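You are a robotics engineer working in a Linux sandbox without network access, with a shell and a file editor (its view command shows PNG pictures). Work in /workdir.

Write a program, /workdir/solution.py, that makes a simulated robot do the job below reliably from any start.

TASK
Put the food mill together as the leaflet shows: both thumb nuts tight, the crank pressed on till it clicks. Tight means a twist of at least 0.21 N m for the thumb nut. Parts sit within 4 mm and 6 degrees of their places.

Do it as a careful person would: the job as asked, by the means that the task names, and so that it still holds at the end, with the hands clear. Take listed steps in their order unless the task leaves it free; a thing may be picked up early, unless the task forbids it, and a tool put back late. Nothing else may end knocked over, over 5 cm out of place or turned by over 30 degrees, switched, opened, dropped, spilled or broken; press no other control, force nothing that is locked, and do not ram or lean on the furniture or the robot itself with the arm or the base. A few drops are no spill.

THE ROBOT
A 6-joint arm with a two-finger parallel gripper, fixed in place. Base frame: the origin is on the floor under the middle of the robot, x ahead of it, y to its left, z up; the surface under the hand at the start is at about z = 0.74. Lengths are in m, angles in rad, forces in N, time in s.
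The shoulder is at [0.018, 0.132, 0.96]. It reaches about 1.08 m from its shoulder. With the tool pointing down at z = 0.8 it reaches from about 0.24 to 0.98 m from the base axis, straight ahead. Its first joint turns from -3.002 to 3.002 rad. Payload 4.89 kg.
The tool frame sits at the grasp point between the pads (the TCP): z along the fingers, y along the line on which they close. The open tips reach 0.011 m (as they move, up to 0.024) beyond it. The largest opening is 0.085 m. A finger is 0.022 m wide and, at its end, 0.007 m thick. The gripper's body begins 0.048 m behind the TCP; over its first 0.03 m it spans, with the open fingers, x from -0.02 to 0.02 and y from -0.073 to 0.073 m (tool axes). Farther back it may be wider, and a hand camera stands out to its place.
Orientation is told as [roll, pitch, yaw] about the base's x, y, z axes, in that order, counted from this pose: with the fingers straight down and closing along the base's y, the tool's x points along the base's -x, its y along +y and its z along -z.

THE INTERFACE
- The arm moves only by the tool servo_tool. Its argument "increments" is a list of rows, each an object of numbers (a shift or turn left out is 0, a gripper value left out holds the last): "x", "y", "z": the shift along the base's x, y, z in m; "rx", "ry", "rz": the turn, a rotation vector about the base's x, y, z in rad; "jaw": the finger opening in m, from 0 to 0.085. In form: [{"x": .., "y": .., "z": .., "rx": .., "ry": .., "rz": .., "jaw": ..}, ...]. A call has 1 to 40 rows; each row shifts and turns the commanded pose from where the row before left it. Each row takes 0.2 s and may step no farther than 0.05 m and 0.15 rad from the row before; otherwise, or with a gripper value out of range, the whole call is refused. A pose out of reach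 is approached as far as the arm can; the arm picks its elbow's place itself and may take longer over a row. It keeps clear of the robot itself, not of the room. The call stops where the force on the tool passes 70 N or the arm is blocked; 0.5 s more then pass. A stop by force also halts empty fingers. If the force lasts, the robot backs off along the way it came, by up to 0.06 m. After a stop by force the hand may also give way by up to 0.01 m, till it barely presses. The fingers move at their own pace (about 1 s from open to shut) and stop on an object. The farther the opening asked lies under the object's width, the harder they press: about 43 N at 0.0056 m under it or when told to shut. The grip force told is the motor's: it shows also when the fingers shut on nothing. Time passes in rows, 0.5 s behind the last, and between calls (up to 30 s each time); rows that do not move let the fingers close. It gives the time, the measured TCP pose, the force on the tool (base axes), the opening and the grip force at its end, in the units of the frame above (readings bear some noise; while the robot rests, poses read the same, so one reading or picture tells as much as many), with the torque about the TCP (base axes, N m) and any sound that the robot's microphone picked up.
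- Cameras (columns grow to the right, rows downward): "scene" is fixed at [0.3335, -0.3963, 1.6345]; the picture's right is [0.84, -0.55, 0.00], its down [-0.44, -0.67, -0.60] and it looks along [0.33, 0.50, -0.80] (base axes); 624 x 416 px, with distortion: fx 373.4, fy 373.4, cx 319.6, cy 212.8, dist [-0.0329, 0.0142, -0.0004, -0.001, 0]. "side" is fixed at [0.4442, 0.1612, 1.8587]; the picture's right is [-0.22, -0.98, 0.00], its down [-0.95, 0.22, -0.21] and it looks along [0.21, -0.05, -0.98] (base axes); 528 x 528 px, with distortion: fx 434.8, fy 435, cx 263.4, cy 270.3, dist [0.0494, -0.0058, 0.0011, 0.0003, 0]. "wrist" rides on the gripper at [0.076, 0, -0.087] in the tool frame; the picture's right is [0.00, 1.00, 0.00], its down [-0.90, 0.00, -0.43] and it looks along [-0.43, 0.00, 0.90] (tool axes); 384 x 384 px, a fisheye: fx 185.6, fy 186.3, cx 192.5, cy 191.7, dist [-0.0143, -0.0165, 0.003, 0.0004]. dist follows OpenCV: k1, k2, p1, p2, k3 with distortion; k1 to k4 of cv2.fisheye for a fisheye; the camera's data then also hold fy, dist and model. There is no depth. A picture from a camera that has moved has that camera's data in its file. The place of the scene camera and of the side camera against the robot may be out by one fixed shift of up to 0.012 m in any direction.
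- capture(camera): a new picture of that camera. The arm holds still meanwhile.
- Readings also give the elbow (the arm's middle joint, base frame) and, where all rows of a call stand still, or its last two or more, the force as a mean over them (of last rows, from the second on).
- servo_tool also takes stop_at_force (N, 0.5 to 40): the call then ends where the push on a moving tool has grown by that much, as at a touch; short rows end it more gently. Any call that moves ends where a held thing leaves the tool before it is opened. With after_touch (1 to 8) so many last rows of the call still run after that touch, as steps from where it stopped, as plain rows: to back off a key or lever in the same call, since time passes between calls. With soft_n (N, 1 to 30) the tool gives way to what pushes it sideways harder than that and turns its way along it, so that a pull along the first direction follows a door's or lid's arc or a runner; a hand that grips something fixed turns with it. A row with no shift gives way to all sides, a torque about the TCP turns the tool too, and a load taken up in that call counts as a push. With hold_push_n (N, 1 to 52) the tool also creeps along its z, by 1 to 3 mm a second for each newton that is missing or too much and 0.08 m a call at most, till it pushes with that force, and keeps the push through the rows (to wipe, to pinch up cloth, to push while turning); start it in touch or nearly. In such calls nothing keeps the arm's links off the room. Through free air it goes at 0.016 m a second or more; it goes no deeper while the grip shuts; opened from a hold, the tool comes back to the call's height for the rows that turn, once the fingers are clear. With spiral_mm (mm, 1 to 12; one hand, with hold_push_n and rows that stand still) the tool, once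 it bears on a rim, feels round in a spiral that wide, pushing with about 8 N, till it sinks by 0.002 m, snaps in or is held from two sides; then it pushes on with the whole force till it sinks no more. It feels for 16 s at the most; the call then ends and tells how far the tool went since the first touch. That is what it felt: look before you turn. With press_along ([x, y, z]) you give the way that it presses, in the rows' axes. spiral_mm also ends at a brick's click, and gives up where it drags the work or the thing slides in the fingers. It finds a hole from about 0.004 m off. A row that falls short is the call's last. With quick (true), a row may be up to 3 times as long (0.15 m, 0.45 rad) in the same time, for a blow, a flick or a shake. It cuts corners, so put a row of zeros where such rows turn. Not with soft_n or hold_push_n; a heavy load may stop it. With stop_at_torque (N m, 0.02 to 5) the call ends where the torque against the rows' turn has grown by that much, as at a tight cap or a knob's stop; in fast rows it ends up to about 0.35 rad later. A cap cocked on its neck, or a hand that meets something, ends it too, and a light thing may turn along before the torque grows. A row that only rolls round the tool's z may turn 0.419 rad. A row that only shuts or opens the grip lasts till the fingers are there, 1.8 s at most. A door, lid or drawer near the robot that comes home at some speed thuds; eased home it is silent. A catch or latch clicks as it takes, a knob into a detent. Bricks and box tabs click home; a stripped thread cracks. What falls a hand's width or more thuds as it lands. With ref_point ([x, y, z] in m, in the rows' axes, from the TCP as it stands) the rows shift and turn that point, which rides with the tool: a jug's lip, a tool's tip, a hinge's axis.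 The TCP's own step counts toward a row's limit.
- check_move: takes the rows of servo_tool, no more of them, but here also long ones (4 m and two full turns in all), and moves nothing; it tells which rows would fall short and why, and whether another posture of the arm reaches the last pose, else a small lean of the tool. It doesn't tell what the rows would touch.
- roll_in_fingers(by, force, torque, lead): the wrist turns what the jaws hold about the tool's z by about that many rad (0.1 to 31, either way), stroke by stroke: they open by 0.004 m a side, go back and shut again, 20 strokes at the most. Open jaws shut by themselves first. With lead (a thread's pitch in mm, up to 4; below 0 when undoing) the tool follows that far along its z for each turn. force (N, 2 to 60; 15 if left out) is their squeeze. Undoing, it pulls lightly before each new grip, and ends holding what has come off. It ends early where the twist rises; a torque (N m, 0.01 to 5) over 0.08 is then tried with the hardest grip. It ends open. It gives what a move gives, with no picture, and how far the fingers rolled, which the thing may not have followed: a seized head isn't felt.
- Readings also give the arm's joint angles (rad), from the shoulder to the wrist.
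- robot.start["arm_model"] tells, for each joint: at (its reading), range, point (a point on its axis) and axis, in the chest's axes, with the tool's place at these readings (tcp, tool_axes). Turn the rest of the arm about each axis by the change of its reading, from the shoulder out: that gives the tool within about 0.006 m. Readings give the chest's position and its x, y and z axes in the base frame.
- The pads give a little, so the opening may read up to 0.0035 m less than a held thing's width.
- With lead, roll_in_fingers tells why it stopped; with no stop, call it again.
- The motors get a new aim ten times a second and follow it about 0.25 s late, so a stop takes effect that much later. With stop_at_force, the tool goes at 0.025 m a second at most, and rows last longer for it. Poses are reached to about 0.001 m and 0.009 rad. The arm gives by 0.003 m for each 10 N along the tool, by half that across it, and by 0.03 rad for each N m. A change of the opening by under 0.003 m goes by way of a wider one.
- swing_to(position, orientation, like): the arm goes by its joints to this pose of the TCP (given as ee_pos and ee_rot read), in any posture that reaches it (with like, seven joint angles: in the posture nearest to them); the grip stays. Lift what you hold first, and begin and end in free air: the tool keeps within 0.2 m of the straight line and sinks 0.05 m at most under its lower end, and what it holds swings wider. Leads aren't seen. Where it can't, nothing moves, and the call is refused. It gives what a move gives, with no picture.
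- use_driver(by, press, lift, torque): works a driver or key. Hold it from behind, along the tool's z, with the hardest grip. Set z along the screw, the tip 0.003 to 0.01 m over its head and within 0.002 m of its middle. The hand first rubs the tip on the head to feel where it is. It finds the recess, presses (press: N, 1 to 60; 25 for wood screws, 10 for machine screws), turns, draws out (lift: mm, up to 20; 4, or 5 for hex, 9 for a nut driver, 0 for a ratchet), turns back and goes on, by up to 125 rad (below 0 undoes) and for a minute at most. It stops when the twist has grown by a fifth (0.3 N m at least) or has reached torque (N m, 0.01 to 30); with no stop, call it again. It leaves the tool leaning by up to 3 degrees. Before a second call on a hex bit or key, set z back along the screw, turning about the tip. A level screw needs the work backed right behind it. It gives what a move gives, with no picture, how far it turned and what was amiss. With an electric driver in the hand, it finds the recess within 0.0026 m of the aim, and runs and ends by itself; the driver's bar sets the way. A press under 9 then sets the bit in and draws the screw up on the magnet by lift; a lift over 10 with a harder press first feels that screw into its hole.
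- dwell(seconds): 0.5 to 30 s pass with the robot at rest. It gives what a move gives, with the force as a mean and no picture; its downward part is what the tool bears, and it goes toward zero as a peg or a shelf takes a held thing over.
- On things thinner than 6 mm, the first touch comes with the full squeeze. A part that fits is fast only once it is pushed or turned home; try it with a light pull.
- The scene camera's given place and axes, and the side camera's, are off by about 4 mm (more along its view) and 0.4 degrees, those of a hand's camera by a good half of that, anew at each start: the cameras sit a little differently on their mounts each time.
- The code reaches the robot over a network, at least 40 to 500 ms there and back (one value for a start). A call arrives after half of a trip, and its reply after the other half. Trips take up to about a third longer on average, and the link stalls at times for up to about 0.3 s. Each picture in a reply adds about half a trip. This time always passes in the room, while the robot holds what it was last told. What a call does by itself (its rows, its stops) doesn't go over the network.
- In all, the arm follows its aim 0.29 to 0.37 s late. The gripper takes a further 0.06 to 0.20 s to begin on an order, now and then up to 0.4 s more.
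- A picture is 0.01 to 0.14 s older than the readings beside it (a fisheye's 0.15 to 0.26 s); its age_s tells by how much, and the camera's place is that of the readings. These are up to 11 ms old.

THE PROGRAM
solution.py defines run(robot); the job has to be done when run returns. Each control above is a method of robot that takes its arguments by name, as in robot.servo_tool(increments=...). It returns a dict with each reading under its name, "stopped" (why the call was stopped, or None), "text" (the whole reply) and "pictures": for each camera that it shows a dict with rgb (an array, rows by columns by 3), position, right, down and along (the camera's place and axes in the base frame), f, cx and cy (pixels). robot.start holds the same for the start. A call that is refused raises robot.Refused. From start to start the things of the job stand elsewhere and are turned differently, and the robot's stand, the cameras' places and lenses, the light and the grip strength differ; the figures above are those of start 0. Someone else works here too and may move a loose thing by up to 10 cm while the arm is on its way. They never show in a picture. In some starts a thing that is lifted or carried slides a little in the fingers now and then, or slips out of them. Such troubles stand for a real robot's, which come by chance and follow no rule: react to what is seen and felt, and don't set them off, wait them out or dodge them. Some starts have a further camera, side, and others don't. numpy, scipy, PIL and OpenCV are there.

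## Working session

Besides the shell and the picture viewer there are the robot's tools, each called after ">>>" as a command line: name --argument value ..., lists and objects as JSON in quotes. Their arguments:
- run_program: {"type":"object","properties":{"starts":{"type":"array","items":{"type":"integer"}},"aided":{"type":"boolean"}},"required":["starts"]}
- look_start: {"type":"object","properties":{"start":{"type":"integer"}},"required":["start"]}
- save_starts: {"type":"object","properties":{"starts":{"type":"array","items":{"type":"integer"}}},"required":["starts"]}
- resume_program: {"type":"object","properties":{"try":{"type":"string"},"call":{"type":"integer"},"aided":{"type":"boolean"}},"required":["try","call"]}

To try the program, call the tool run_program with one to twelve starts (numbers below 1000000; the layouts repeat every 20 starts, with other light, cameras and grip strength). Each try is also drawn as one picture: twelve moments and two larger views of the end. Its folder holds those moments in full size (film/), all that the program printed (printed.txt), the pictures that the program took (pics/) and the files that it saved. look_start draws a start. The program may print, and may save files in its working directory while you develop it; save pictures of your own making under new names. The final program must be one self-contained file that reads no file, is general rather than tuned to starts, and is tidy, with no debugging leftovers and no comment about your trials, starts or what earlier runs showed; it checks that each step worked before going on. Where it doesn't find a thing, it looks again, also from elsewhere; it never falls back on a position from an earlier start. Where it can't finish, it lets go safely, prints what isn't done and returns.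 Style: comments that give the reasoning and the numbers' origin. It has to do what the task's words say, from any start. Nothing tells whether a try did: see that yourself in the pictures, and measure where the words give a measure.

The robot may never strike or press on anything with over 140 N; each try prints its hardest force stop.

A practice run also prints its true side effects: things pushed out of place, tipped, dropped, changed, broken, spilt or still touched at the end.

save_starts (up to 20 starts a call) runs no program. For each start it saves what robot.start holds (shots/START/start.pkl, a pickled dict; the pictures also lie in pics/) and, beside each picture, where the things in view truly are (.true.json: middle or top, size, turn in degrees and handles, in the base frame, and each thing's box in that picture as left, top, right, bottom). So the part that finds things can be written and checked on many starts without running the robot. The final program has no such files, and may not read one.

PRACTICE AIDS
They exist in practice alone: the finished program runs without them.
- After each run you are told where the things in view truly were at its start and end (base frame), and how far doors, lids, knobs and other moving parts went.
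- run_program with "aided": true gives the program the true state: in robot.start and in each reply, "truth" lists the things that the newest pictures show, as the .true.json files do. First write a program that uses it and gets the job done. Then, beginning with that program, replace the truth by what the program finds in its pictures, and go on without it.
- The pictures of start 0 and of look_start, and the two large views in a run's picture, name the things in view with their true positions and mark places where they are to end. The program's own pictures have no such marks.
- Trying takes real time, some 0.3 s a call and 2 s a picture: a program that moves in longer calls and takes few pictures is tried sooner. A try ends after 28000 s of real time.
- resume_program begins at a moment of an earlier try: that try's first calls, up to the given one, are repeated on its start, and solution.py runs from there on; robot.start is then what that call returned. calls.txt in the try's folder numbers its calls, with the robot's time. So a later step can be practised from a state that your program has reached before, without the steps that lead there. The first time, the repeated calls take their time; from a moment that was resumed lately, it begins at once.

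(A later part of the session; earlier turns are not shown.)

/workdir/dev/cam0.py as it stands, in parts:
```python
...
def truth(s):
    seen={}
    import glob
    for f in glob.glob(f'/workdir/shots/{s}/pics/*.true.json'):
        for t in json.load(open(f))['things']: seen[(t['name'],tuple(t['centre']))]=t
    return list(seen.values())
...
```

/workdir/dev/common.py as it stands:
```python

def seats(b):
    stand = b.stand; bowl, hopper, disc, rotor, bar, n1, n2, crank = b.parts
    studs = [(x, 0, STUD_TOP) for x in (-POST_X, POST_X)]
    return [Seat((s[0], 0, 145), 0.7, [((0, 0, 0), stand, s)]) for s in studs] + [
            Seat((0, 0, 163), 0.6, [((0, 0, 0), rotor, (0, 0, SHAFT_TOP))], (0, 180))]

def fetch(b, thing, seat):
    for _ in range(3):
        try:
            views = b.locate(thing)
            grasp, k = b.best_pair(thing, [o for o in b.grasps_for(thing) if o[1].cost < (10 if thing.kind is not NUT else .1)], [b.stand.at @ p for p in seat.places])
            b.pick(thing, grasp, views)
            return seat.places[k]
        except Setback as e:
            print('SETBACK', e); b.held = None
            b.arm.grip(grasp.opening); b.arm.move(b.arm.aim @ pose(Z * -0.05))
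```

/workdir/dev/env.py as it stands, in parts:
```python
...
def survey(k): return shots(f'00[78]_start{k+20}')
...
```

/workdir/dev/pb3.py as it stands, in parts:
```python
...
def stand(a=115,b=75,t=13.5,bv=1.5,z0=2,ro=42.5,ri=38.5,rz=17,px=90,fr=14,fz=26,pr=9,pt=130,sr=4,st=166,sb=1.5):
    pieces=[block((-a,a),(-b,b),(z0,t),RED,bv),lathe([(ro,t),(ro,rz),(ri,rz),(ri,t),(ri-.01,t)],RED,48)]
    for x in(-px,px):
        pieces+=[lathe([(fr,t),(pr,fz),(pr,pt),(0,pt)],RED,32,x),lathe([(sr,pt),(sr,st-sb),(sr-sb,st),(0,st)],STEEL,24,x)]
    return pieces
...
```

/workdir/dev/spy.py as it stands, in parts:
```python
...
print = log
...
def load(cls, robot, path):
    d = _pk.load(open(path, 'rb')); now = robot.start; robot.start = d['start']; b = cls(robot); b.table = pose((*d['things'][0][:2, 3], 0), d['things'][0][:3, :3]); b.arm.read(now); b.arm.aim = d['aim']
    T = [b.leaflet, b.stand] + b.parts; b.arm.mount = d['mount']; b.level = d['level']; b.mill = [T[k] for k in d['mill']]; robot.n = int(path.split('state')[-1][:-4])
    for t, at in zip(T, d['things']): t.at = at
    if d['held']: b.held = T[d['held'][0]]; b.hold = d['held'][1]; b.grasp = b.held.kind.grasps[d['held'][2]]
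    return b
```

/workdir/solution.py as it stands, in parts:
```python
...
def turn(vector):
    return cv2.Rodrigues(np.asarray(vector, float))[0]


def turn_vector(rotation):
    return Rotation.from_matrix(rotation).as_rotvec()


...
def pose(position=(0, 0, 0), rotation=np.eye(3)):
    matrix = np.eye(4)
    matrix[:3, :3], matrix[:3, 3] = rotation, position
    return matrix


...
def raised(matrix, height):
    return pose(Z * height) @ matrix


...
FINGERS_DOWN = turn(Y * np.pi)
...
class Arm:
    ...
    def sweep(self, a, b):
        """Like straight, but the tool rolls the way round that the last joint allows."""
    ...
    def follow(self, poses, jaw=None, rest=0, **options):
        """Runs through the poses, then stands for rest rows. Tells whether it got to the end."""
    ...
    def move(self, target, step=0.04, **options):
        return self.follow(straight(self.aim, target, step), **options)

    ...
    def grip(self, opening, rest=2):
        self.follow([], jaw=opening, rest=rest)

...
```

View /workdir/v/a.png

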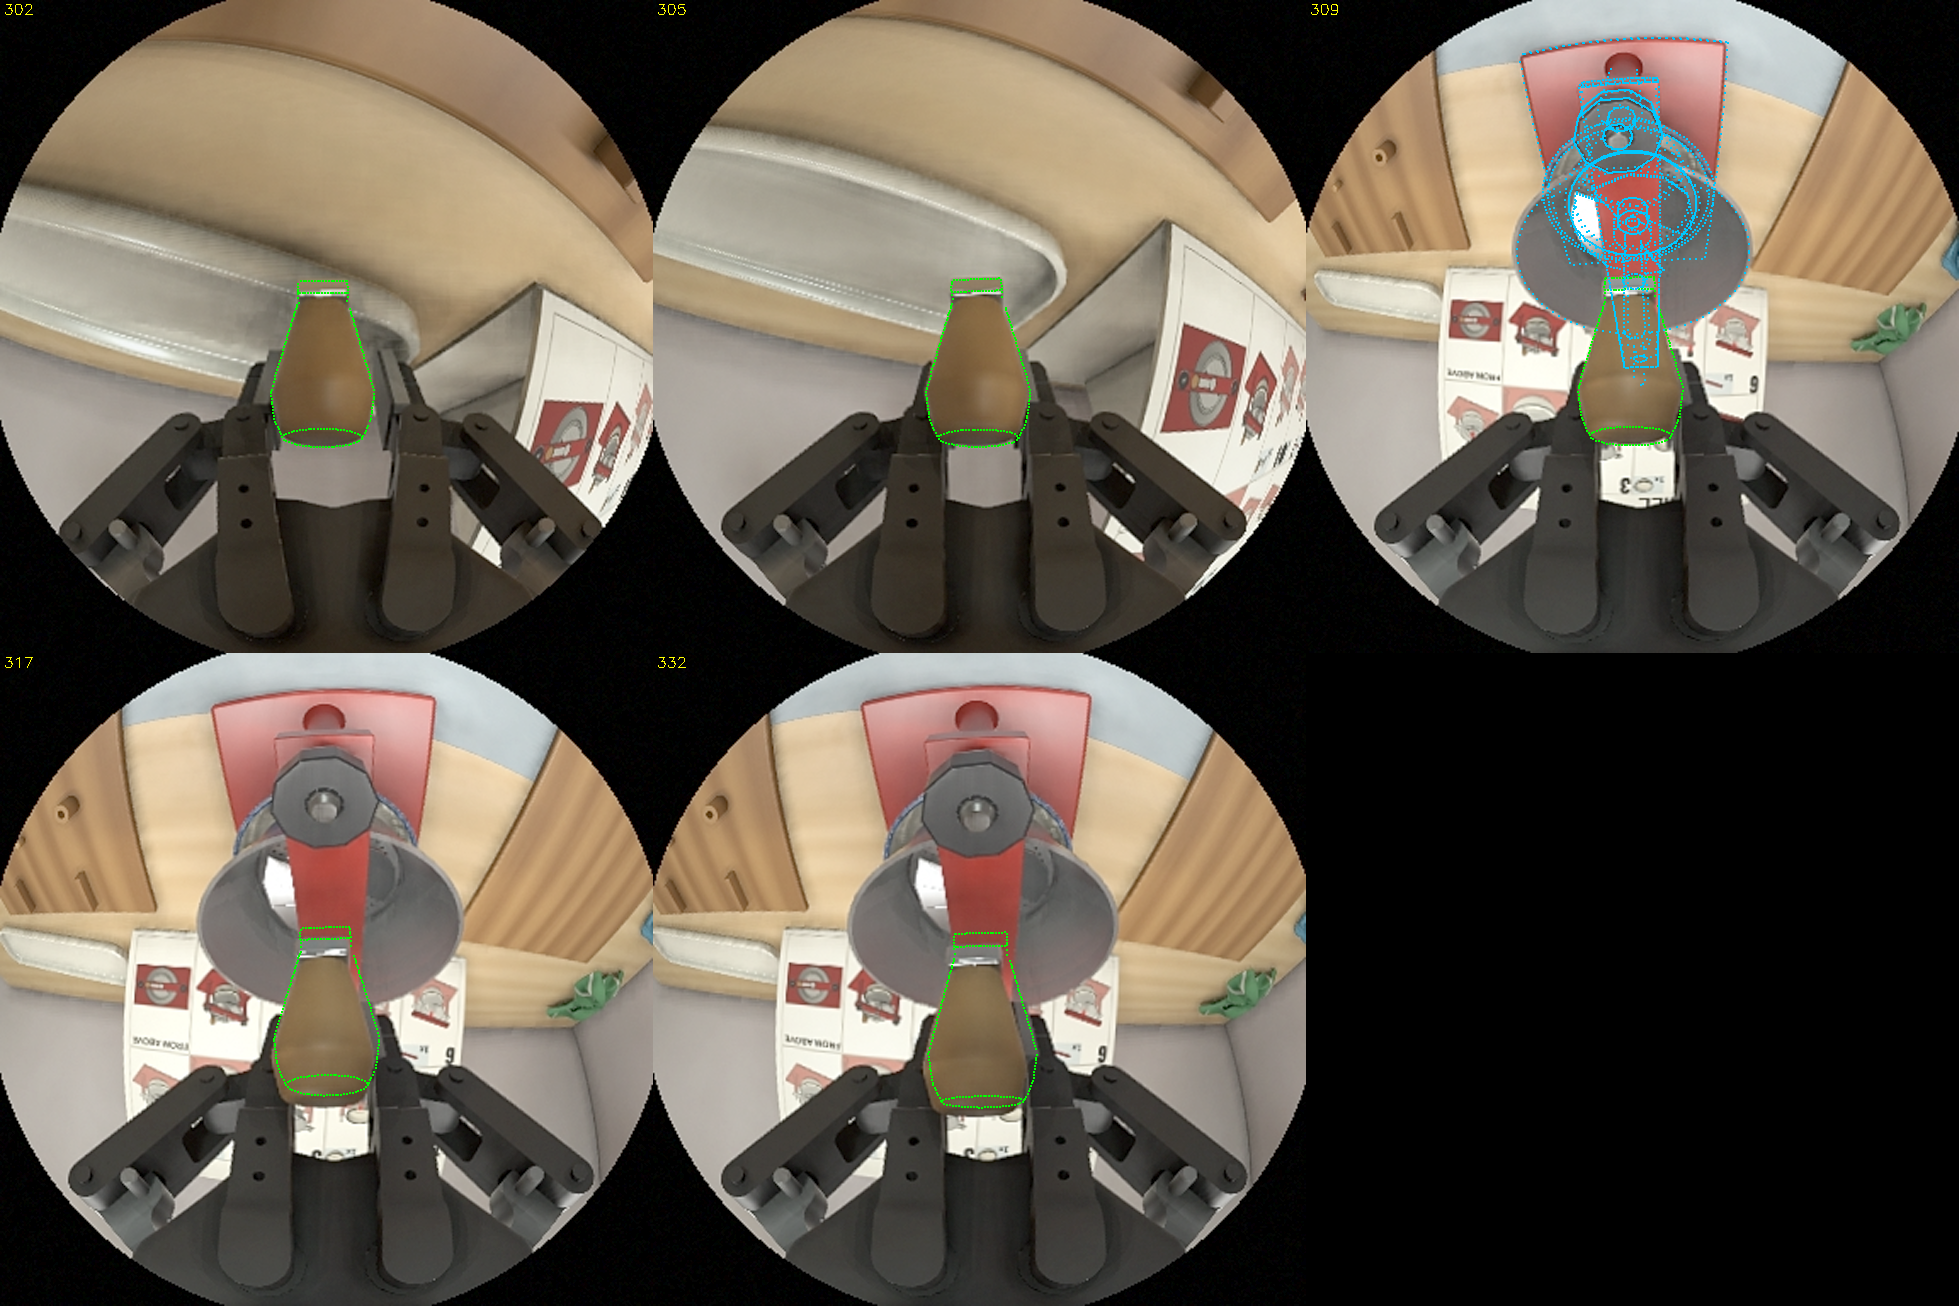

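```bash
cd /workdir; cat > dev/e9.py <<'E'
def run(robot):
    b = load(Hands, robot, '/workdir/runs/017_start7/state332.pkl'); arm = b.arm
    tr = lambda: print([(t['name'], t['foot_top_z'], t['tilt']) for t in robot.capture(camera='wrist')['truth'] if 'crank' in t['name'] or 'rotor' in t['name']])
    arm.grip(0.034); tr(); arm.grip(0.0, 4)
    for k in range(3): arm.move(raised(arm.aim, 0.0015), rest=5)
    tr()
    arm.move(raised(arm.aim, -0.006), 0.001, stop_at_force=3); arm.grip(0.036); tr()
    arm.move(arm.aim @ pose(Z * -0.06))
    c = b.stand.at @ pose((0, 0, 0.188 + 0.035), turn(Z * np.pi / 2) @ FINGERS_DOWN); b.held = None; b.parts[7].at = None
    arm.follow(arm.sweep(arm.aim, raised(c, 0.05)), jaw=0.0); arm.move(c, rest=2)
    arm.move(raised(c, -0.02), 0.002, stop_at_force=3)
    for f in (10, 20, 35, 50): arm.follow([], rest=6, hold_push_n=f); tr()
    arm.aim = arm.pose; arm.move(raised(arm.aim, 0.05)); tr()
E
cd dev; cat ../src/*.py common.py e9.py spy.py > ../solution.py
```

```text
(no output)
```

>>> resume_program --try "017_start7" --call 332 --aided true

```text
start 7: the program ran to its end; ended at 795 s after 24 calls; force stops 0; side effects: none; picture: runs/018_start7/film.png
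truly, at the start (base frame, m): mill stand middle [0.676, 0.151, 0.823], turned 11.0 degrees; pulp bowl middle [0.448, 0.382, 0.774], turned -106.0 degrees; mill hopper middle [0.717, 0.497, 0.782], turned 5.0 degrees; sieve disc middle [0.431, -0.008, 0.755], turned 174.0 degrees; mill rotor middle [0.561, -0.144, 0.799], turned 40.0 degrees; bridge bar middle [0.75, -0.16, 0.769], turned -90.0 degrees; thumb nut middle [0.581, -0.257, 0.758], turned 90.0 degrees; thumb nut middle [0.487, -0.315, 0.748], turned -29.0 degrees; mill crank middle [0.872, -0.132, 0.77], turned -161.0 degrees; bowl board middle [0.624, 0.451, 0.745], turned -90.0 degrees
truly, at the end (base frame, m): mill stand middle [0.676, 0.151, 0.823], turned 11.0 degrees; pulp bowl middle [0.677, 0.149, 0.78], turned -134.0 degrees; mill hopper middle [0.677, 0.151, 0.842], turned 11.0 degrees; sieve disc middle [0.675, 0.151, 0.823], turned -173.0 degrees; mill rotor middle [0.675, 0.15, 0.869], turned 71.0 degrees; bridge bar middle [0.675, 0.151, 0.88], turned 11.0 degrees; thumb nut middle [0.581, -0.257, 0.758], turned 90.0 degrees; thumb nut middle [0.588, 0.134, 0.893], turned -21.0 degrees; mill crank middle [0.645, 0.144, 0.932], turned -168.0 degrees; food mill leaflet middle [0.92, 0.145, 0.873], turned -90.0 degrees; bowl board middle [0.624, 0.451, 0.745], turned -90.0 degrees; mill parts board middle [0.625, -0.16, 0.754], turned -90.0 degrees
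```

```bash
cd /workdir; cat runs/018_start7/log.txt | cut -c1-320
```

```text
#333 servo {'n': 2, 'd': [0.0, 0.0, 0.0], 'jaw': 0.034} 766.4 [0.6603, 0.1477, 0.9346] F [-0.2, -0.7, -0.8] [-0.02, 0.11, -0.08] T [-0.01, -0.03, 0.02] w 0.034 0.1 
#334 captu {'camera': 'wrist'} 
[('mill rotor', [0.818, 0.919], 1), ('mill crank', [0.903, 0.961], 1)]
#335 servo {'n': 4, 'd': [0.0, 0.0, 0.0], 'jaw': 0.0} 768.6 [0.6603, 0.1477, 0.9346] F [0.1, 0.1, 0.6] [0.33, 0.27, 0.1] T [0.0, 0.0, -0.01] w 0.0221 25.2 
#336 servo {'n': 6, 'd': [0.0, 0.0, 1.5]} 770.5 [0.6621, 0.1483, 0.9318] F [0.8, -0.4, 14.6] [0.46, 0.39, 14.79] T [0.07, -0.22, -0.01] w 0.0221 25.1 
#337 servo {'n': 6, 'd': [0.0, 0.0, 1.5]} 772.4 [0.662, 0.1479, 0.9318] F [0.5, 1.0, 10.4] [0.44, 1.29, 10.47] T [0.07, -0.13, -0.01] w 0.0221 25.1 
#338 servo {'n': 6, 'd': [0.0, 0.0, 1.5]} 774.4 [0.662, 0.1477, 0.9319] F [-0.1, 3.2, 8.4] [-0.38, 3.26, 8.48] T [0.1, -0.09, 0.03] w 0.0221 24.6 
#339 captu {'camera': 'wrist'} 
[('mill rotor', [0.819, 0.918], 0), ('mill crank', [0.904, 0.96], 0)]
#340 servo {'stop_at_force': 3, 'n': 7, 'd': [0.0, 0.0, -6.0]} 775.8 [0.6622, 0.1479, 0.9319] F [0.9, 0.6, 0.8]  T [-0.05, -0.01, -0.04] w 0.0221 25.2 stopped in row 3: the force on the tool changed by as much as was asked; the commanded pose now lies on the row's line, as far along as the tool got
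#341 servo {'n': 2, 'd': [0.0, 0.0, 0.0], 'jaw': 0.036} 777.2 [0.6622, 0.1479, 0.932] F [0.3, 0.5, 0.0] [-0.08, 0.08, 0.24] T [0.01, -0.01, -0.04] w 0.0363 0.1 
#342 captu {'camera': 'wrist'} 
[('mill rotor', [0.818, 0.919], 1), ('mill crank', [0.903, 0.961], 1)]
#343 servo {'n': 2, 'd': [-30.3, -5.4, 51.5]} 778.5 [0.6316, 0.1422, 0.984] F [0.5, 0.0, -1.0]  T [0.01, -0.02, 0.03] w 0.0363 0.1 
#344 servo {'n': 13, 'd': [44.0, 7.8, 29.4], 'jaw': 0.0} 781.9 [0.6745, 0.1506, 1.0119] F [-0.2, 0.3, -0.2]  T [-0.02, -0.01, 0.0] w 0.0002 19.7 
#345 servo {'n': 4, 'd': [0.0, 0.0, -50.0]} 783.4 [0.6746, 0.1505, 0.9637] F [-0.3, 0.0, 0.3] [0.33, -0.22, -0.28] T [-0.01, 0.01, 0.02] w 0.0002 19.1 
#346 servo {'stop_at_force': 3, 'n': 10, 'd': [0.0, 0.0, -20.0]} 785.6 [0.6755, 0.1491, 0.9513] F [0.0, 0.3, -0.4]  T [0.01, -0.03, 0.03] w 0.0002 19.1 stopped in row 8: the force on the tool changed by as much as was asked; the commanded pose now lies on the row's line, as far along as the tool got
#347 servo {'hold_push_n': 10, 'n': 6, 'd': [0.0, 0.0, 0.0]} 787.5 [0.676, 0.1495, 0.951] F [1.3, 0.7, 10.8] [1.16, 0.48, 9.23] T [0.06, -0.04, -0.02] w 0.0002 15.5 
#348 captu {'camera': 'wrist'} 
[('mill rotor', [0.818, 0.919], 1), ('mill crank', [0.903, 0.96], 1)]
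#349 servo {'hold_push_n': 20, 'n': 6, 'd': [0.0, 0.0, 0.0]} 789.6 [0.6767, 0.1496, 0.9508] F [1.3, 0.6, 18.8] [1.0, 0.9, 18.05] T [0.1, 0.02, 0.02] w 0.0002 15.2 
#350 captu {'camera': 'wrist'} 
[('mill rotor', [0.819, 0.918], 0), ('mill crank', [0.904, 0.96], 0)]
#351 servo {'hold_push_n': 35, 'n': 6, 'd': [0.0, 0.0, 0.0]} 791.7 [0.677, 0.1493, 0.9507] F [0.5, 0.5, 34.9] [-0.29, 0.87, 32.61] T [0.16, 0.05, 0.01] w 0.0002 15.6 
#352 captu {'camera': 'wrist'} 
[('mill rotor', [0.819, 0.918], 0), ('mill crank', [0.904, 0.96], 0)]
#353 servo {'hold_push_n': 50, 'n': 6, 'd': [0.0, 0.0, 0.0]} 793.8 [0.6773, 0.1496, 0.9508] F [-1.4, -0.2, 49.6] [-1.37, 0.19, 47.31] T [0.13, 0.12, -0.04] w 0.0002 15.3 
#354 captu {'camera': 'wrist'} 
[('mill rotor', [0.819, 0.918], 0), ('mill crank', [0.904, 0.96], 0)]
#355 servo {'n': 2, 'd': [0.0, 0.0, 50.0]} 795.1 [0.6764, 0.1478, 0.9755] F [0.6, -0.4, 0.2]  T [-0.07, 0.0, -0.02] w 0.0002 19.0 
#356 captu {'camera': 'wrist'} 
[('mill rotor', [0.818, 0.919], 1), ('mill crank', [0.903, 0.961], 1)]
cpu 0.08736976800000001
```

```bash
cd /workdir; cat > dev/e9.py <<'E'
def run(robot):
    b = load(Hands, robot, '/workdir/runs/012_start7/state177.pkl'); arm = b.arm
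    def err(tag): print(tag, (1e3 * (arm.pose[:3, 3] - arm.aim[:3, 3])).round(1), (1e3 * turn_vector(arm.pose[:3, :3] @ arm.aim[:3, :3].T)).round(0), arm.angles)
    arm.move(raised(arm.aim, 0.02)); err('up  ')
    for k in range(4):
        for j in range(4):
            arm.move(raised(arm.aim, -0.002), 0.0007, stop_at_force=2); err('down')
        arm.follow([], rest=4); err('rest')
        arm.move(raised(arm.aim, 0.008)); err('up  ')
    for k in range(6):
        arm.move(raised(arm.aim, -0.006), 0.0007, stop_at_force=2); err('down')
        arm.move(raised(arm.aim, 0.006), rest=4); err('up r')
    for k in range(6):
        arm.move(raised(arm.aim, -0.0001), rest=6); err('tiny')
E
cd dev; cat ../src/*.py common.py e9.py spy.py > ../solution.py
```

```text
(no output)
```

>>> resume_program --try "012_start7" --call 177

```text
start 7: the program ran to its end; ended at 419 s after 43 calls; force stops 0; side effects: mill bridge is still touched; picture: runs/019_start7/film.png
truly, at the start (base frame, m): mill stand middle [0.676, 0.151, 0.823], turned 11.0 degrees; pulp bowl middle [0.448, 0.382, 0.774], turned -106.0 degrees; mill hopper middle [0.717, 0.497, 0.782], turned 5.0 degrees; sieve disc middle [0.431, -0.008, 0.755], turned 174.0 degrees; mill rotor middle [0.561, -0.144, 0.799], turned 40.0 degrees; bridge bar middle [0.75, -0.16, 0.769], turned -90.0 degrees; thumb nut middle [0.581, -0.257, 0.758], turned 90.0 degrees; thumb nut middle [0.487, -0.315, 0.748], turned -29.0 degrees; mill crank middle [0.872, -0.132, 0.77], turned -161.0 degrees; bowl board middle [0.624, 0.451, 0.745], turned -90.0 degrees
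truly, at the end (base frame, m): mill stand middle [0.676, 0.151, 0.823], turned 11.0 degrees; pulp bowl middle [0.677, 0.149, 0.78], turned -134.0 degrees; mill hopper middle [0.677, 0.151, 0.842], turned 11.0 degrees; sieve disc middle [0.676, 0.151, 0.823], turned -173.0 degrees; mill rotor middle [0.676, 0.151, 0.868], turned 71.0 degrees; bridge bar middle [0.675, 0.15, 0.951], turned 10.0 degrees; thumb nut middle [0.581, -0.257, 0.758], turned 90.0 degrees; thumb nut middle [0.487, -0.315, 0.748], turned -29.0 degrees; mill crank middle [0.872, -0.132, 0.77], turned -161.0 degrees; food mill leaflet middle [0.92, 0.145, 0.873], turned -90.0 degrees; bowl board middle [0.624, 0.451, 0.745], turned -90.0 degrees; mill parts board middle [0.625, -0.16, 0.754], turned -90.0 degrees
```

```bash
cd /workdir; grep -v '^#' runs/019_start7/log.txt | cut -c1-320; grep stopped runs/019_start7/log.txt | wc -l
```

```text
up   [ 1.8  0.1 -1.5] [ 2. -5. -1.] [ 0.021  0.377  1.583  1.969  1.56  -0.157]
down [ 0.5  0.1 -0. ] [ 3. -7. -1.] [ 0.021  0.374  1.59   1.972  1.56  -0.157]
down [ 0.6 -1.3 -0. ] [ 2. -5. -1.] [ 0.019  0.375  1.593  1.977  1.56  -0.159]
down [-0.9  0.1  0.6] [ 3. -7. -1.] [ 0.021  0.374  1.599  1.983  1.56  -0.157]
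down [ 0.8 -0.1 -0.1] [ 2. -5. -1.] [ 0.021  0.38   1.597  1.986  1.56  -0.157]
rest [ 0.7 -0.2 -0. ] [ 3. -7. -1.] [ 0.021  0.379  1.597  1.986  1.56  -0.157]
up   [ 0.8 -0.1 -0.6] [ 3. -7. -1.] [ 0.021  0.372  1.587  1.969  1.56  -0.157]
down [-0.1  0.7 -0.7] [ 2. -5. -1.] [ 0.023  0.374  1.592  1.974  1.56  -0.155]
down [ 0.8 -0.  -0.8] [ 2. -5. -1.] [ 0.021  0.377  1.592  1.979  1.56  -0.157]
down [ 0.6 -0.1 -0.3] [ 3. -7. -1.] [ 0.021  0.377  1.595  1.983  1.56  -0.157]
down [ 0.1  0.6 -0.5] [ 3. -7. -1.] [ 0.023  0.379  1.6    1.988  1.56  -0.155]
rest [-0.   0.6 -0.5] [ 2. -5. -1.] [ 0.023  0.379  1.599  1.988  1.56  -0.155]
up   [-0.6 -0.2 -0.1] [ 3. -7. -1.] [ 0.021  0.368  1.59   1.97   1.56  -0.157]
down [-0.3 -0.5 -0.1] [ 2. -5. -1.] [ 0.021  0.372  1.592  1.974  1.56  -0.157]
down [-0.8  0.1 -0.3] [ 3. -7. -1.] [ 0.023  0.374  1.597  1.979  1.56  -0.157]
down [ 0.1 -0.6  1.1] [ 2. -5. -1.] [ 0.021  0.375  1.595  1.979  1.56  -0.157]
down [-0.  -0.5  0. ] [ 3. -7. -1.] [ 0.021  0.377  1.599  1.988  1.56  -0.157]
rest [-0.  -0.5 -0.1] [ 3. -7. -1.] [ 0.021  0.379  1.599  1.988  1.56  -0.157]
up   [-0.2 -0.5  0.4] [ 3. -7. -1.] [ 0.021  0.37   1.588  1.967  1.56  -0.157]
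down [ 0.1 -0.4 -0.5] [ 2. -5. -1.] [ 0.021  0.374  1.592  1.974  1.56  -0.157]
down [ 0.7 -1.5  0.5] [ 2. -5. -1.] [ 0.019  0.375  1.592  1.976  1.56  -0.159]
down [0.7 0.1 0.2] [ 3. -7. -1.] [ 0.023  0.377  1.593  1.981  1.56  -0.157]
down [-0.4  0.1 -0.3] [ 3. -7. -1.] [ 0.023  0.377  1.602  1.99   1.56  -0.157]
rest [-0.5  0.1 -0.4] [ 3. -7. -1.] [ 0.023  0.377  1.602  1.988  1.56  -0.157]
up   [-0.9  0.2  0. ] [ 3. -7. -1.] [ 0.023  0.368  1.59   1.969  1.56  -0.157]
down [-0.  -0.6  0.1] [ 2. -5. -1.] [ 0.021  0.375  1.597  1.983  1.56  -0.157]
up r [ 0.1 -0.7 -0.3] [ 2. -5. -1.] [ 0.021  0.37   1.588  1.969  1.56  -0.157]
down [-0.  -2.  -0.5] [ 3. -7. -1.] [ 0.017  0.375  1.599  1.984  1.56  -0.161]
up r [-0.8 -1.4  0.9] [ 3. -7. -1.] [ 0.019  0.368  1.59   1.967  1.56  -0.159]
down [ 0.3  0.1 -0.1] [ 2. -5. -1.] [ 0.023  0.377  1.595  1.983  1.56  -0.157]
up r [-0.1 -0.6  0.9] [ 3. -7. -1.] [ 0.021  0.37   1.587  1.967  1.56  -0.157]
down [0.1 0.8 1. ] [ 2. -5. -1.] [ 0.023  0.377  1.593  1.979  1.56  -0.155]
up r [-1.2  0.6  0.7] [ 2. -5. -1.] [ 0.023  0.368  1.59   1.967  1.56  -0.155]
down [ 0.2 -0.8  0.2] [ 2. -5. -1.] [ 0.021  0.375  1.595  1.981  1.56  -0.159]
up r [ 0.4 -0.8  0.6] [ 2. -5. -1.] [ 0.021  0.37   1.587  1.967  1.56  -0.157]
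down [ 0.1  0.8 -0.4] [ 3. -7. -1.] [ 0.023  0.377  1.595  1.983  1.56  -0.155]
up r [ 0.9  0.1 -0.7] [ 2. -5. -1.] [ 0.021  0.374  1.587  1.969  1.56  -0.157]
tiny [ 0.2  0.8 -0.1] [ 2. -5. -1.] [ 0.023  0.372  1.587  1.969  1.56  -0.155]
tiny [0.2 0.8 0.1] [ 2. -5. -1.] [ 0.023  0.372  1.587  1.969  1.56  -0.155]
tiny [-0.6 -0.  -0.2] [ 2. -5. -1.] [ 0.021  0.37   1.59   1.97   1.56  -0.157]
tiny [-0.6 -0.  -0.1] [ 2. -5. -1.] [ 0.021  0.37   1.59   1.97   1.56  -0.157]
tiny [-0.6 -0.   0. ] [ 3. -7. -1.] [ 0.021  0.37   1.59   1.97   1.56  -0.157]
tiny [-0.6 -0.   0.1] [ 2. -5. -1.] [ 0.021  0.37   1.59   1.97   1.56  -0.157]
cpu 0.09703021099999998
0
```

```bash
cd /workdir/dev; python3 -c "
from cam0 import *
P=('mill stand','pulp bowl','mill hopper','sieve disc','mill rotor','bridge bar','thumb nut','mill crank')
for s in range(20):
    T=truth(s); out=[]
    for t in T:
        if t['name'] in P or 'board' in t['name'] or 'leaflet' in t['name'] or 'dish' in t['name']: continue
        d,n=min((np.hypot(*(np.array(t['centre'])-p['centre'])[:2]),p['name']) for p in T if p['name'] in P)
        out.append('%s top %.3f sz %.2f d %.2f %s'%(t['name'][:12],t['foot_top_z'][1],max(t['size'][:2]),d,n[-5:]))
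    print(s,' | '.join(out))
"
```

```text
0 
1 Traceback (most recent call last):
  File "<string>", line 9, in <module>
    out.append('%s top %.3f sz %.2f d %.2f %s'%(t['name'][:12],t['foot_top_z'][1],max(t['size'][:2]),d,n[-5:]))
                                                               ~^^^^^^^^^^^^^^
KeyError: 'foot_top_z'
```

```bash
cd /workdir/dev; python3 -c "
from env import *
P=('mill stand','pulp bowl','mill hopper','sieve disc','mill rotor','bridge bar','thumb nut','mill crank')
for s in range(20):
    T={(t['name'],tuple(np.round(t['centre'],1))):t for sh in survey(s) for t in (sh['truth'] or [])}.values(); out=[]
    for t in T:
        if t['name'] in P or 'board' in t['name'] or 'leaflet' in t['name'] or 'dish' in t['name']: continue
        d,n=min((np.hypot(*(np.array(t['centre'])-p['centre'])[:2]),p['name']) for p in T if p['name'] in P)
        out.append('%s top %.3f sz %.2f d %.2f %s'%(t['name'][:12],t['centre'][2]+t['size'][2]/2,max(t['size'][:2]),d,n[-5:]))
    print(s,' | '.join(out))
"
```

```text
Traceback (most recent call last):
  File "<string>", line 9, in <module>
    out.append('%s top %.3f sz %.2f d %.2f %s'%(t['name'][:12],t['centre'][2]+t['size'][2]/2,max(t['size'][:2]),d,n[-5:]))
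                                                                              ~^^^^^^^^
KeyError: 'size'
```

```bash
cd /workdir/dev; python3 -c "
from env import *
P=('mill stand','pulp bowl','mill hopper','sieve disc','mill rotor','bridge bar','thumb nut','mill crank')
for s in range(20):
    T={(t['name'],tuple(np.round(t['centre'],1))):t for sh in survey(s) for t in (sh['truth'] or [])}.values(); out=[]
    for t in T:
        if t['name'] in P or 'board' in t['name'] or 'leaflet' in t['name'] or 'dish' in t['name']: continue
        d,n=min((np.hypot(*(np.array(t['centre'])-p['centre'])[:2]),p['name']) for p in T if p['name'] in P)
        out.append('%s top %.3f d %.2f %s'%(t['name'][:12],2*t['centre'][2]-.74,d,n[-5:]))
    print(s,' | '.join(out))
"
```

```text
0 checked tea  top 0.792 d 0.12 b nut | blue t-shirt top 0.804 d 0.28 opper
1 blue t-shirt top 0.804 d 0.27  bowl | checked tea  top 0.792 d 0.27 b nut | green jar cl top 0.770 d 0.37 opper
2 blue t-shirt top 0.804 d 0.25 opper | checked tea  top 0.792 d 0.27 crank | green jar cl top 0.770 d 0.29 opper
3 blue t-shirt top 0.804 d 0.26 opper | checked tea  top 0.792 d 0.19 b nut | green jar cl top 0.770 d 0.25 opper
4 blue t-shirt top 0.804 d 0.30 opper | checked tea  top 0.792 d 0.22 crank | green jar cl top 0.770 d 0.25 opper
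5 blue t-shirt top 0.804 d 0.29 opper | checked tea  top 0.792 d 0.14 b nut | green jar cl top 0.770 d 0.38 opper
6 blue t-shirt top 0.804 d 0.28 opper | checked tea  top 0.792 d 0.28 b nut | green jar cl top 0.770 d 0.30 opper
7 blue t-shirt top 0.804 d 0.24 opper | checked tea  top 0.792 d 0.15 b nut | green jar cl top 0.770 d 0.27 opper
8 blue t-shirt top 0.804 d 0.24 opper | checked tea  top 0.792 d 0.30 b nut | green jar cl top 0.770 d 0.29 opper
9 checked tea  top 0.792 d 0.23 rotor | blue t-shirt top 0.804 d 0.23 opper
10 blue t-shirt top 0.804 d 0.28  bowl | checked tea  top 0.792 d 0.16 b nut | green jar cl top 0.770 d 0.27 opper
11 blue t-shirt top 0.804 d 0.22 opper | checked tea  top 0.792 d 0.16 rotor | green jar cl top 0.770 d 0.23 opper
12 blue t-shirt top 0.804 d 0.28 opper | checked tea  top 0.792 d 0.20 crank | green jar cl top 0.770 d 0.32 opper
13 blue t-shirt top 0.804 d 0.24 opper | checked tea  top 0.792 d 0.11 b nut | green jar cl top 0.770 d 0.32 opper
14 checked tea  top 0.792 d 0.16 b nut | blue t-shirt top 0.804 d 0.31 opper
15 blue t-shirt top 0.804 d 0.29 opper | checked tea  top 0.792 d 0.15 b nut | green jar cl top 0.770 d 0.42 opper
16 blue t-shirt top 0.804 d 0.24 opper | checked tea  top 0.792 d 0.14 b nut | green jar cl top 0.770 d 0.25 opper
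17 checked tea  top 0.792 d 0.24 crank | blue t-shirt top 0.804 d 0.29  bowl
18 blue t-shirt top 0.804 d 0.28 opper | checked tea  top 0.792 d 0.10 b nut | green jar cl top 0.770 d 0.26 opper
19 blue t-shirt top 0.804 d 0.32 opper | checked tea  top 0.792 d 0.15 b nut | green jar cl top 0.770 d 0.36 opper
```

```bash
cd /workdir; ls -la src; ls runs | tail -3; mkdir -p old && cp -r src old/src_a
```

```text
total 84
drwxr-xr-x  2 agent agent  4096 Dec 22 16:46 .
drwxr-xr-x 10 agent agent  4096 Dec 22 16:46 ..
-rw-r--r--  1 agent agent  1856 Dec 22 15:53 00_head.py
-rw-r--r--  1 agent agent  8486 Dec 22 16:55 10_shape.py
-rw-r--r--  1 agent agent  7647 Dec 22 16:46 20_parts.py
-rw-r--r--  1 agent agent 16385 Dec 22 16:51 30_view.py
-rw-r--r--  1 agent agent  7163 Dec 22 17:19 50_arm.py
-rw-r--r--  1 agent agent 11599 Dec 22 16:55 60_bench.py
-rw-r--r--  1 agent agent 10295 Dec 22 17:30 70_hands.py
017_start7
018_start7
019_start7
```

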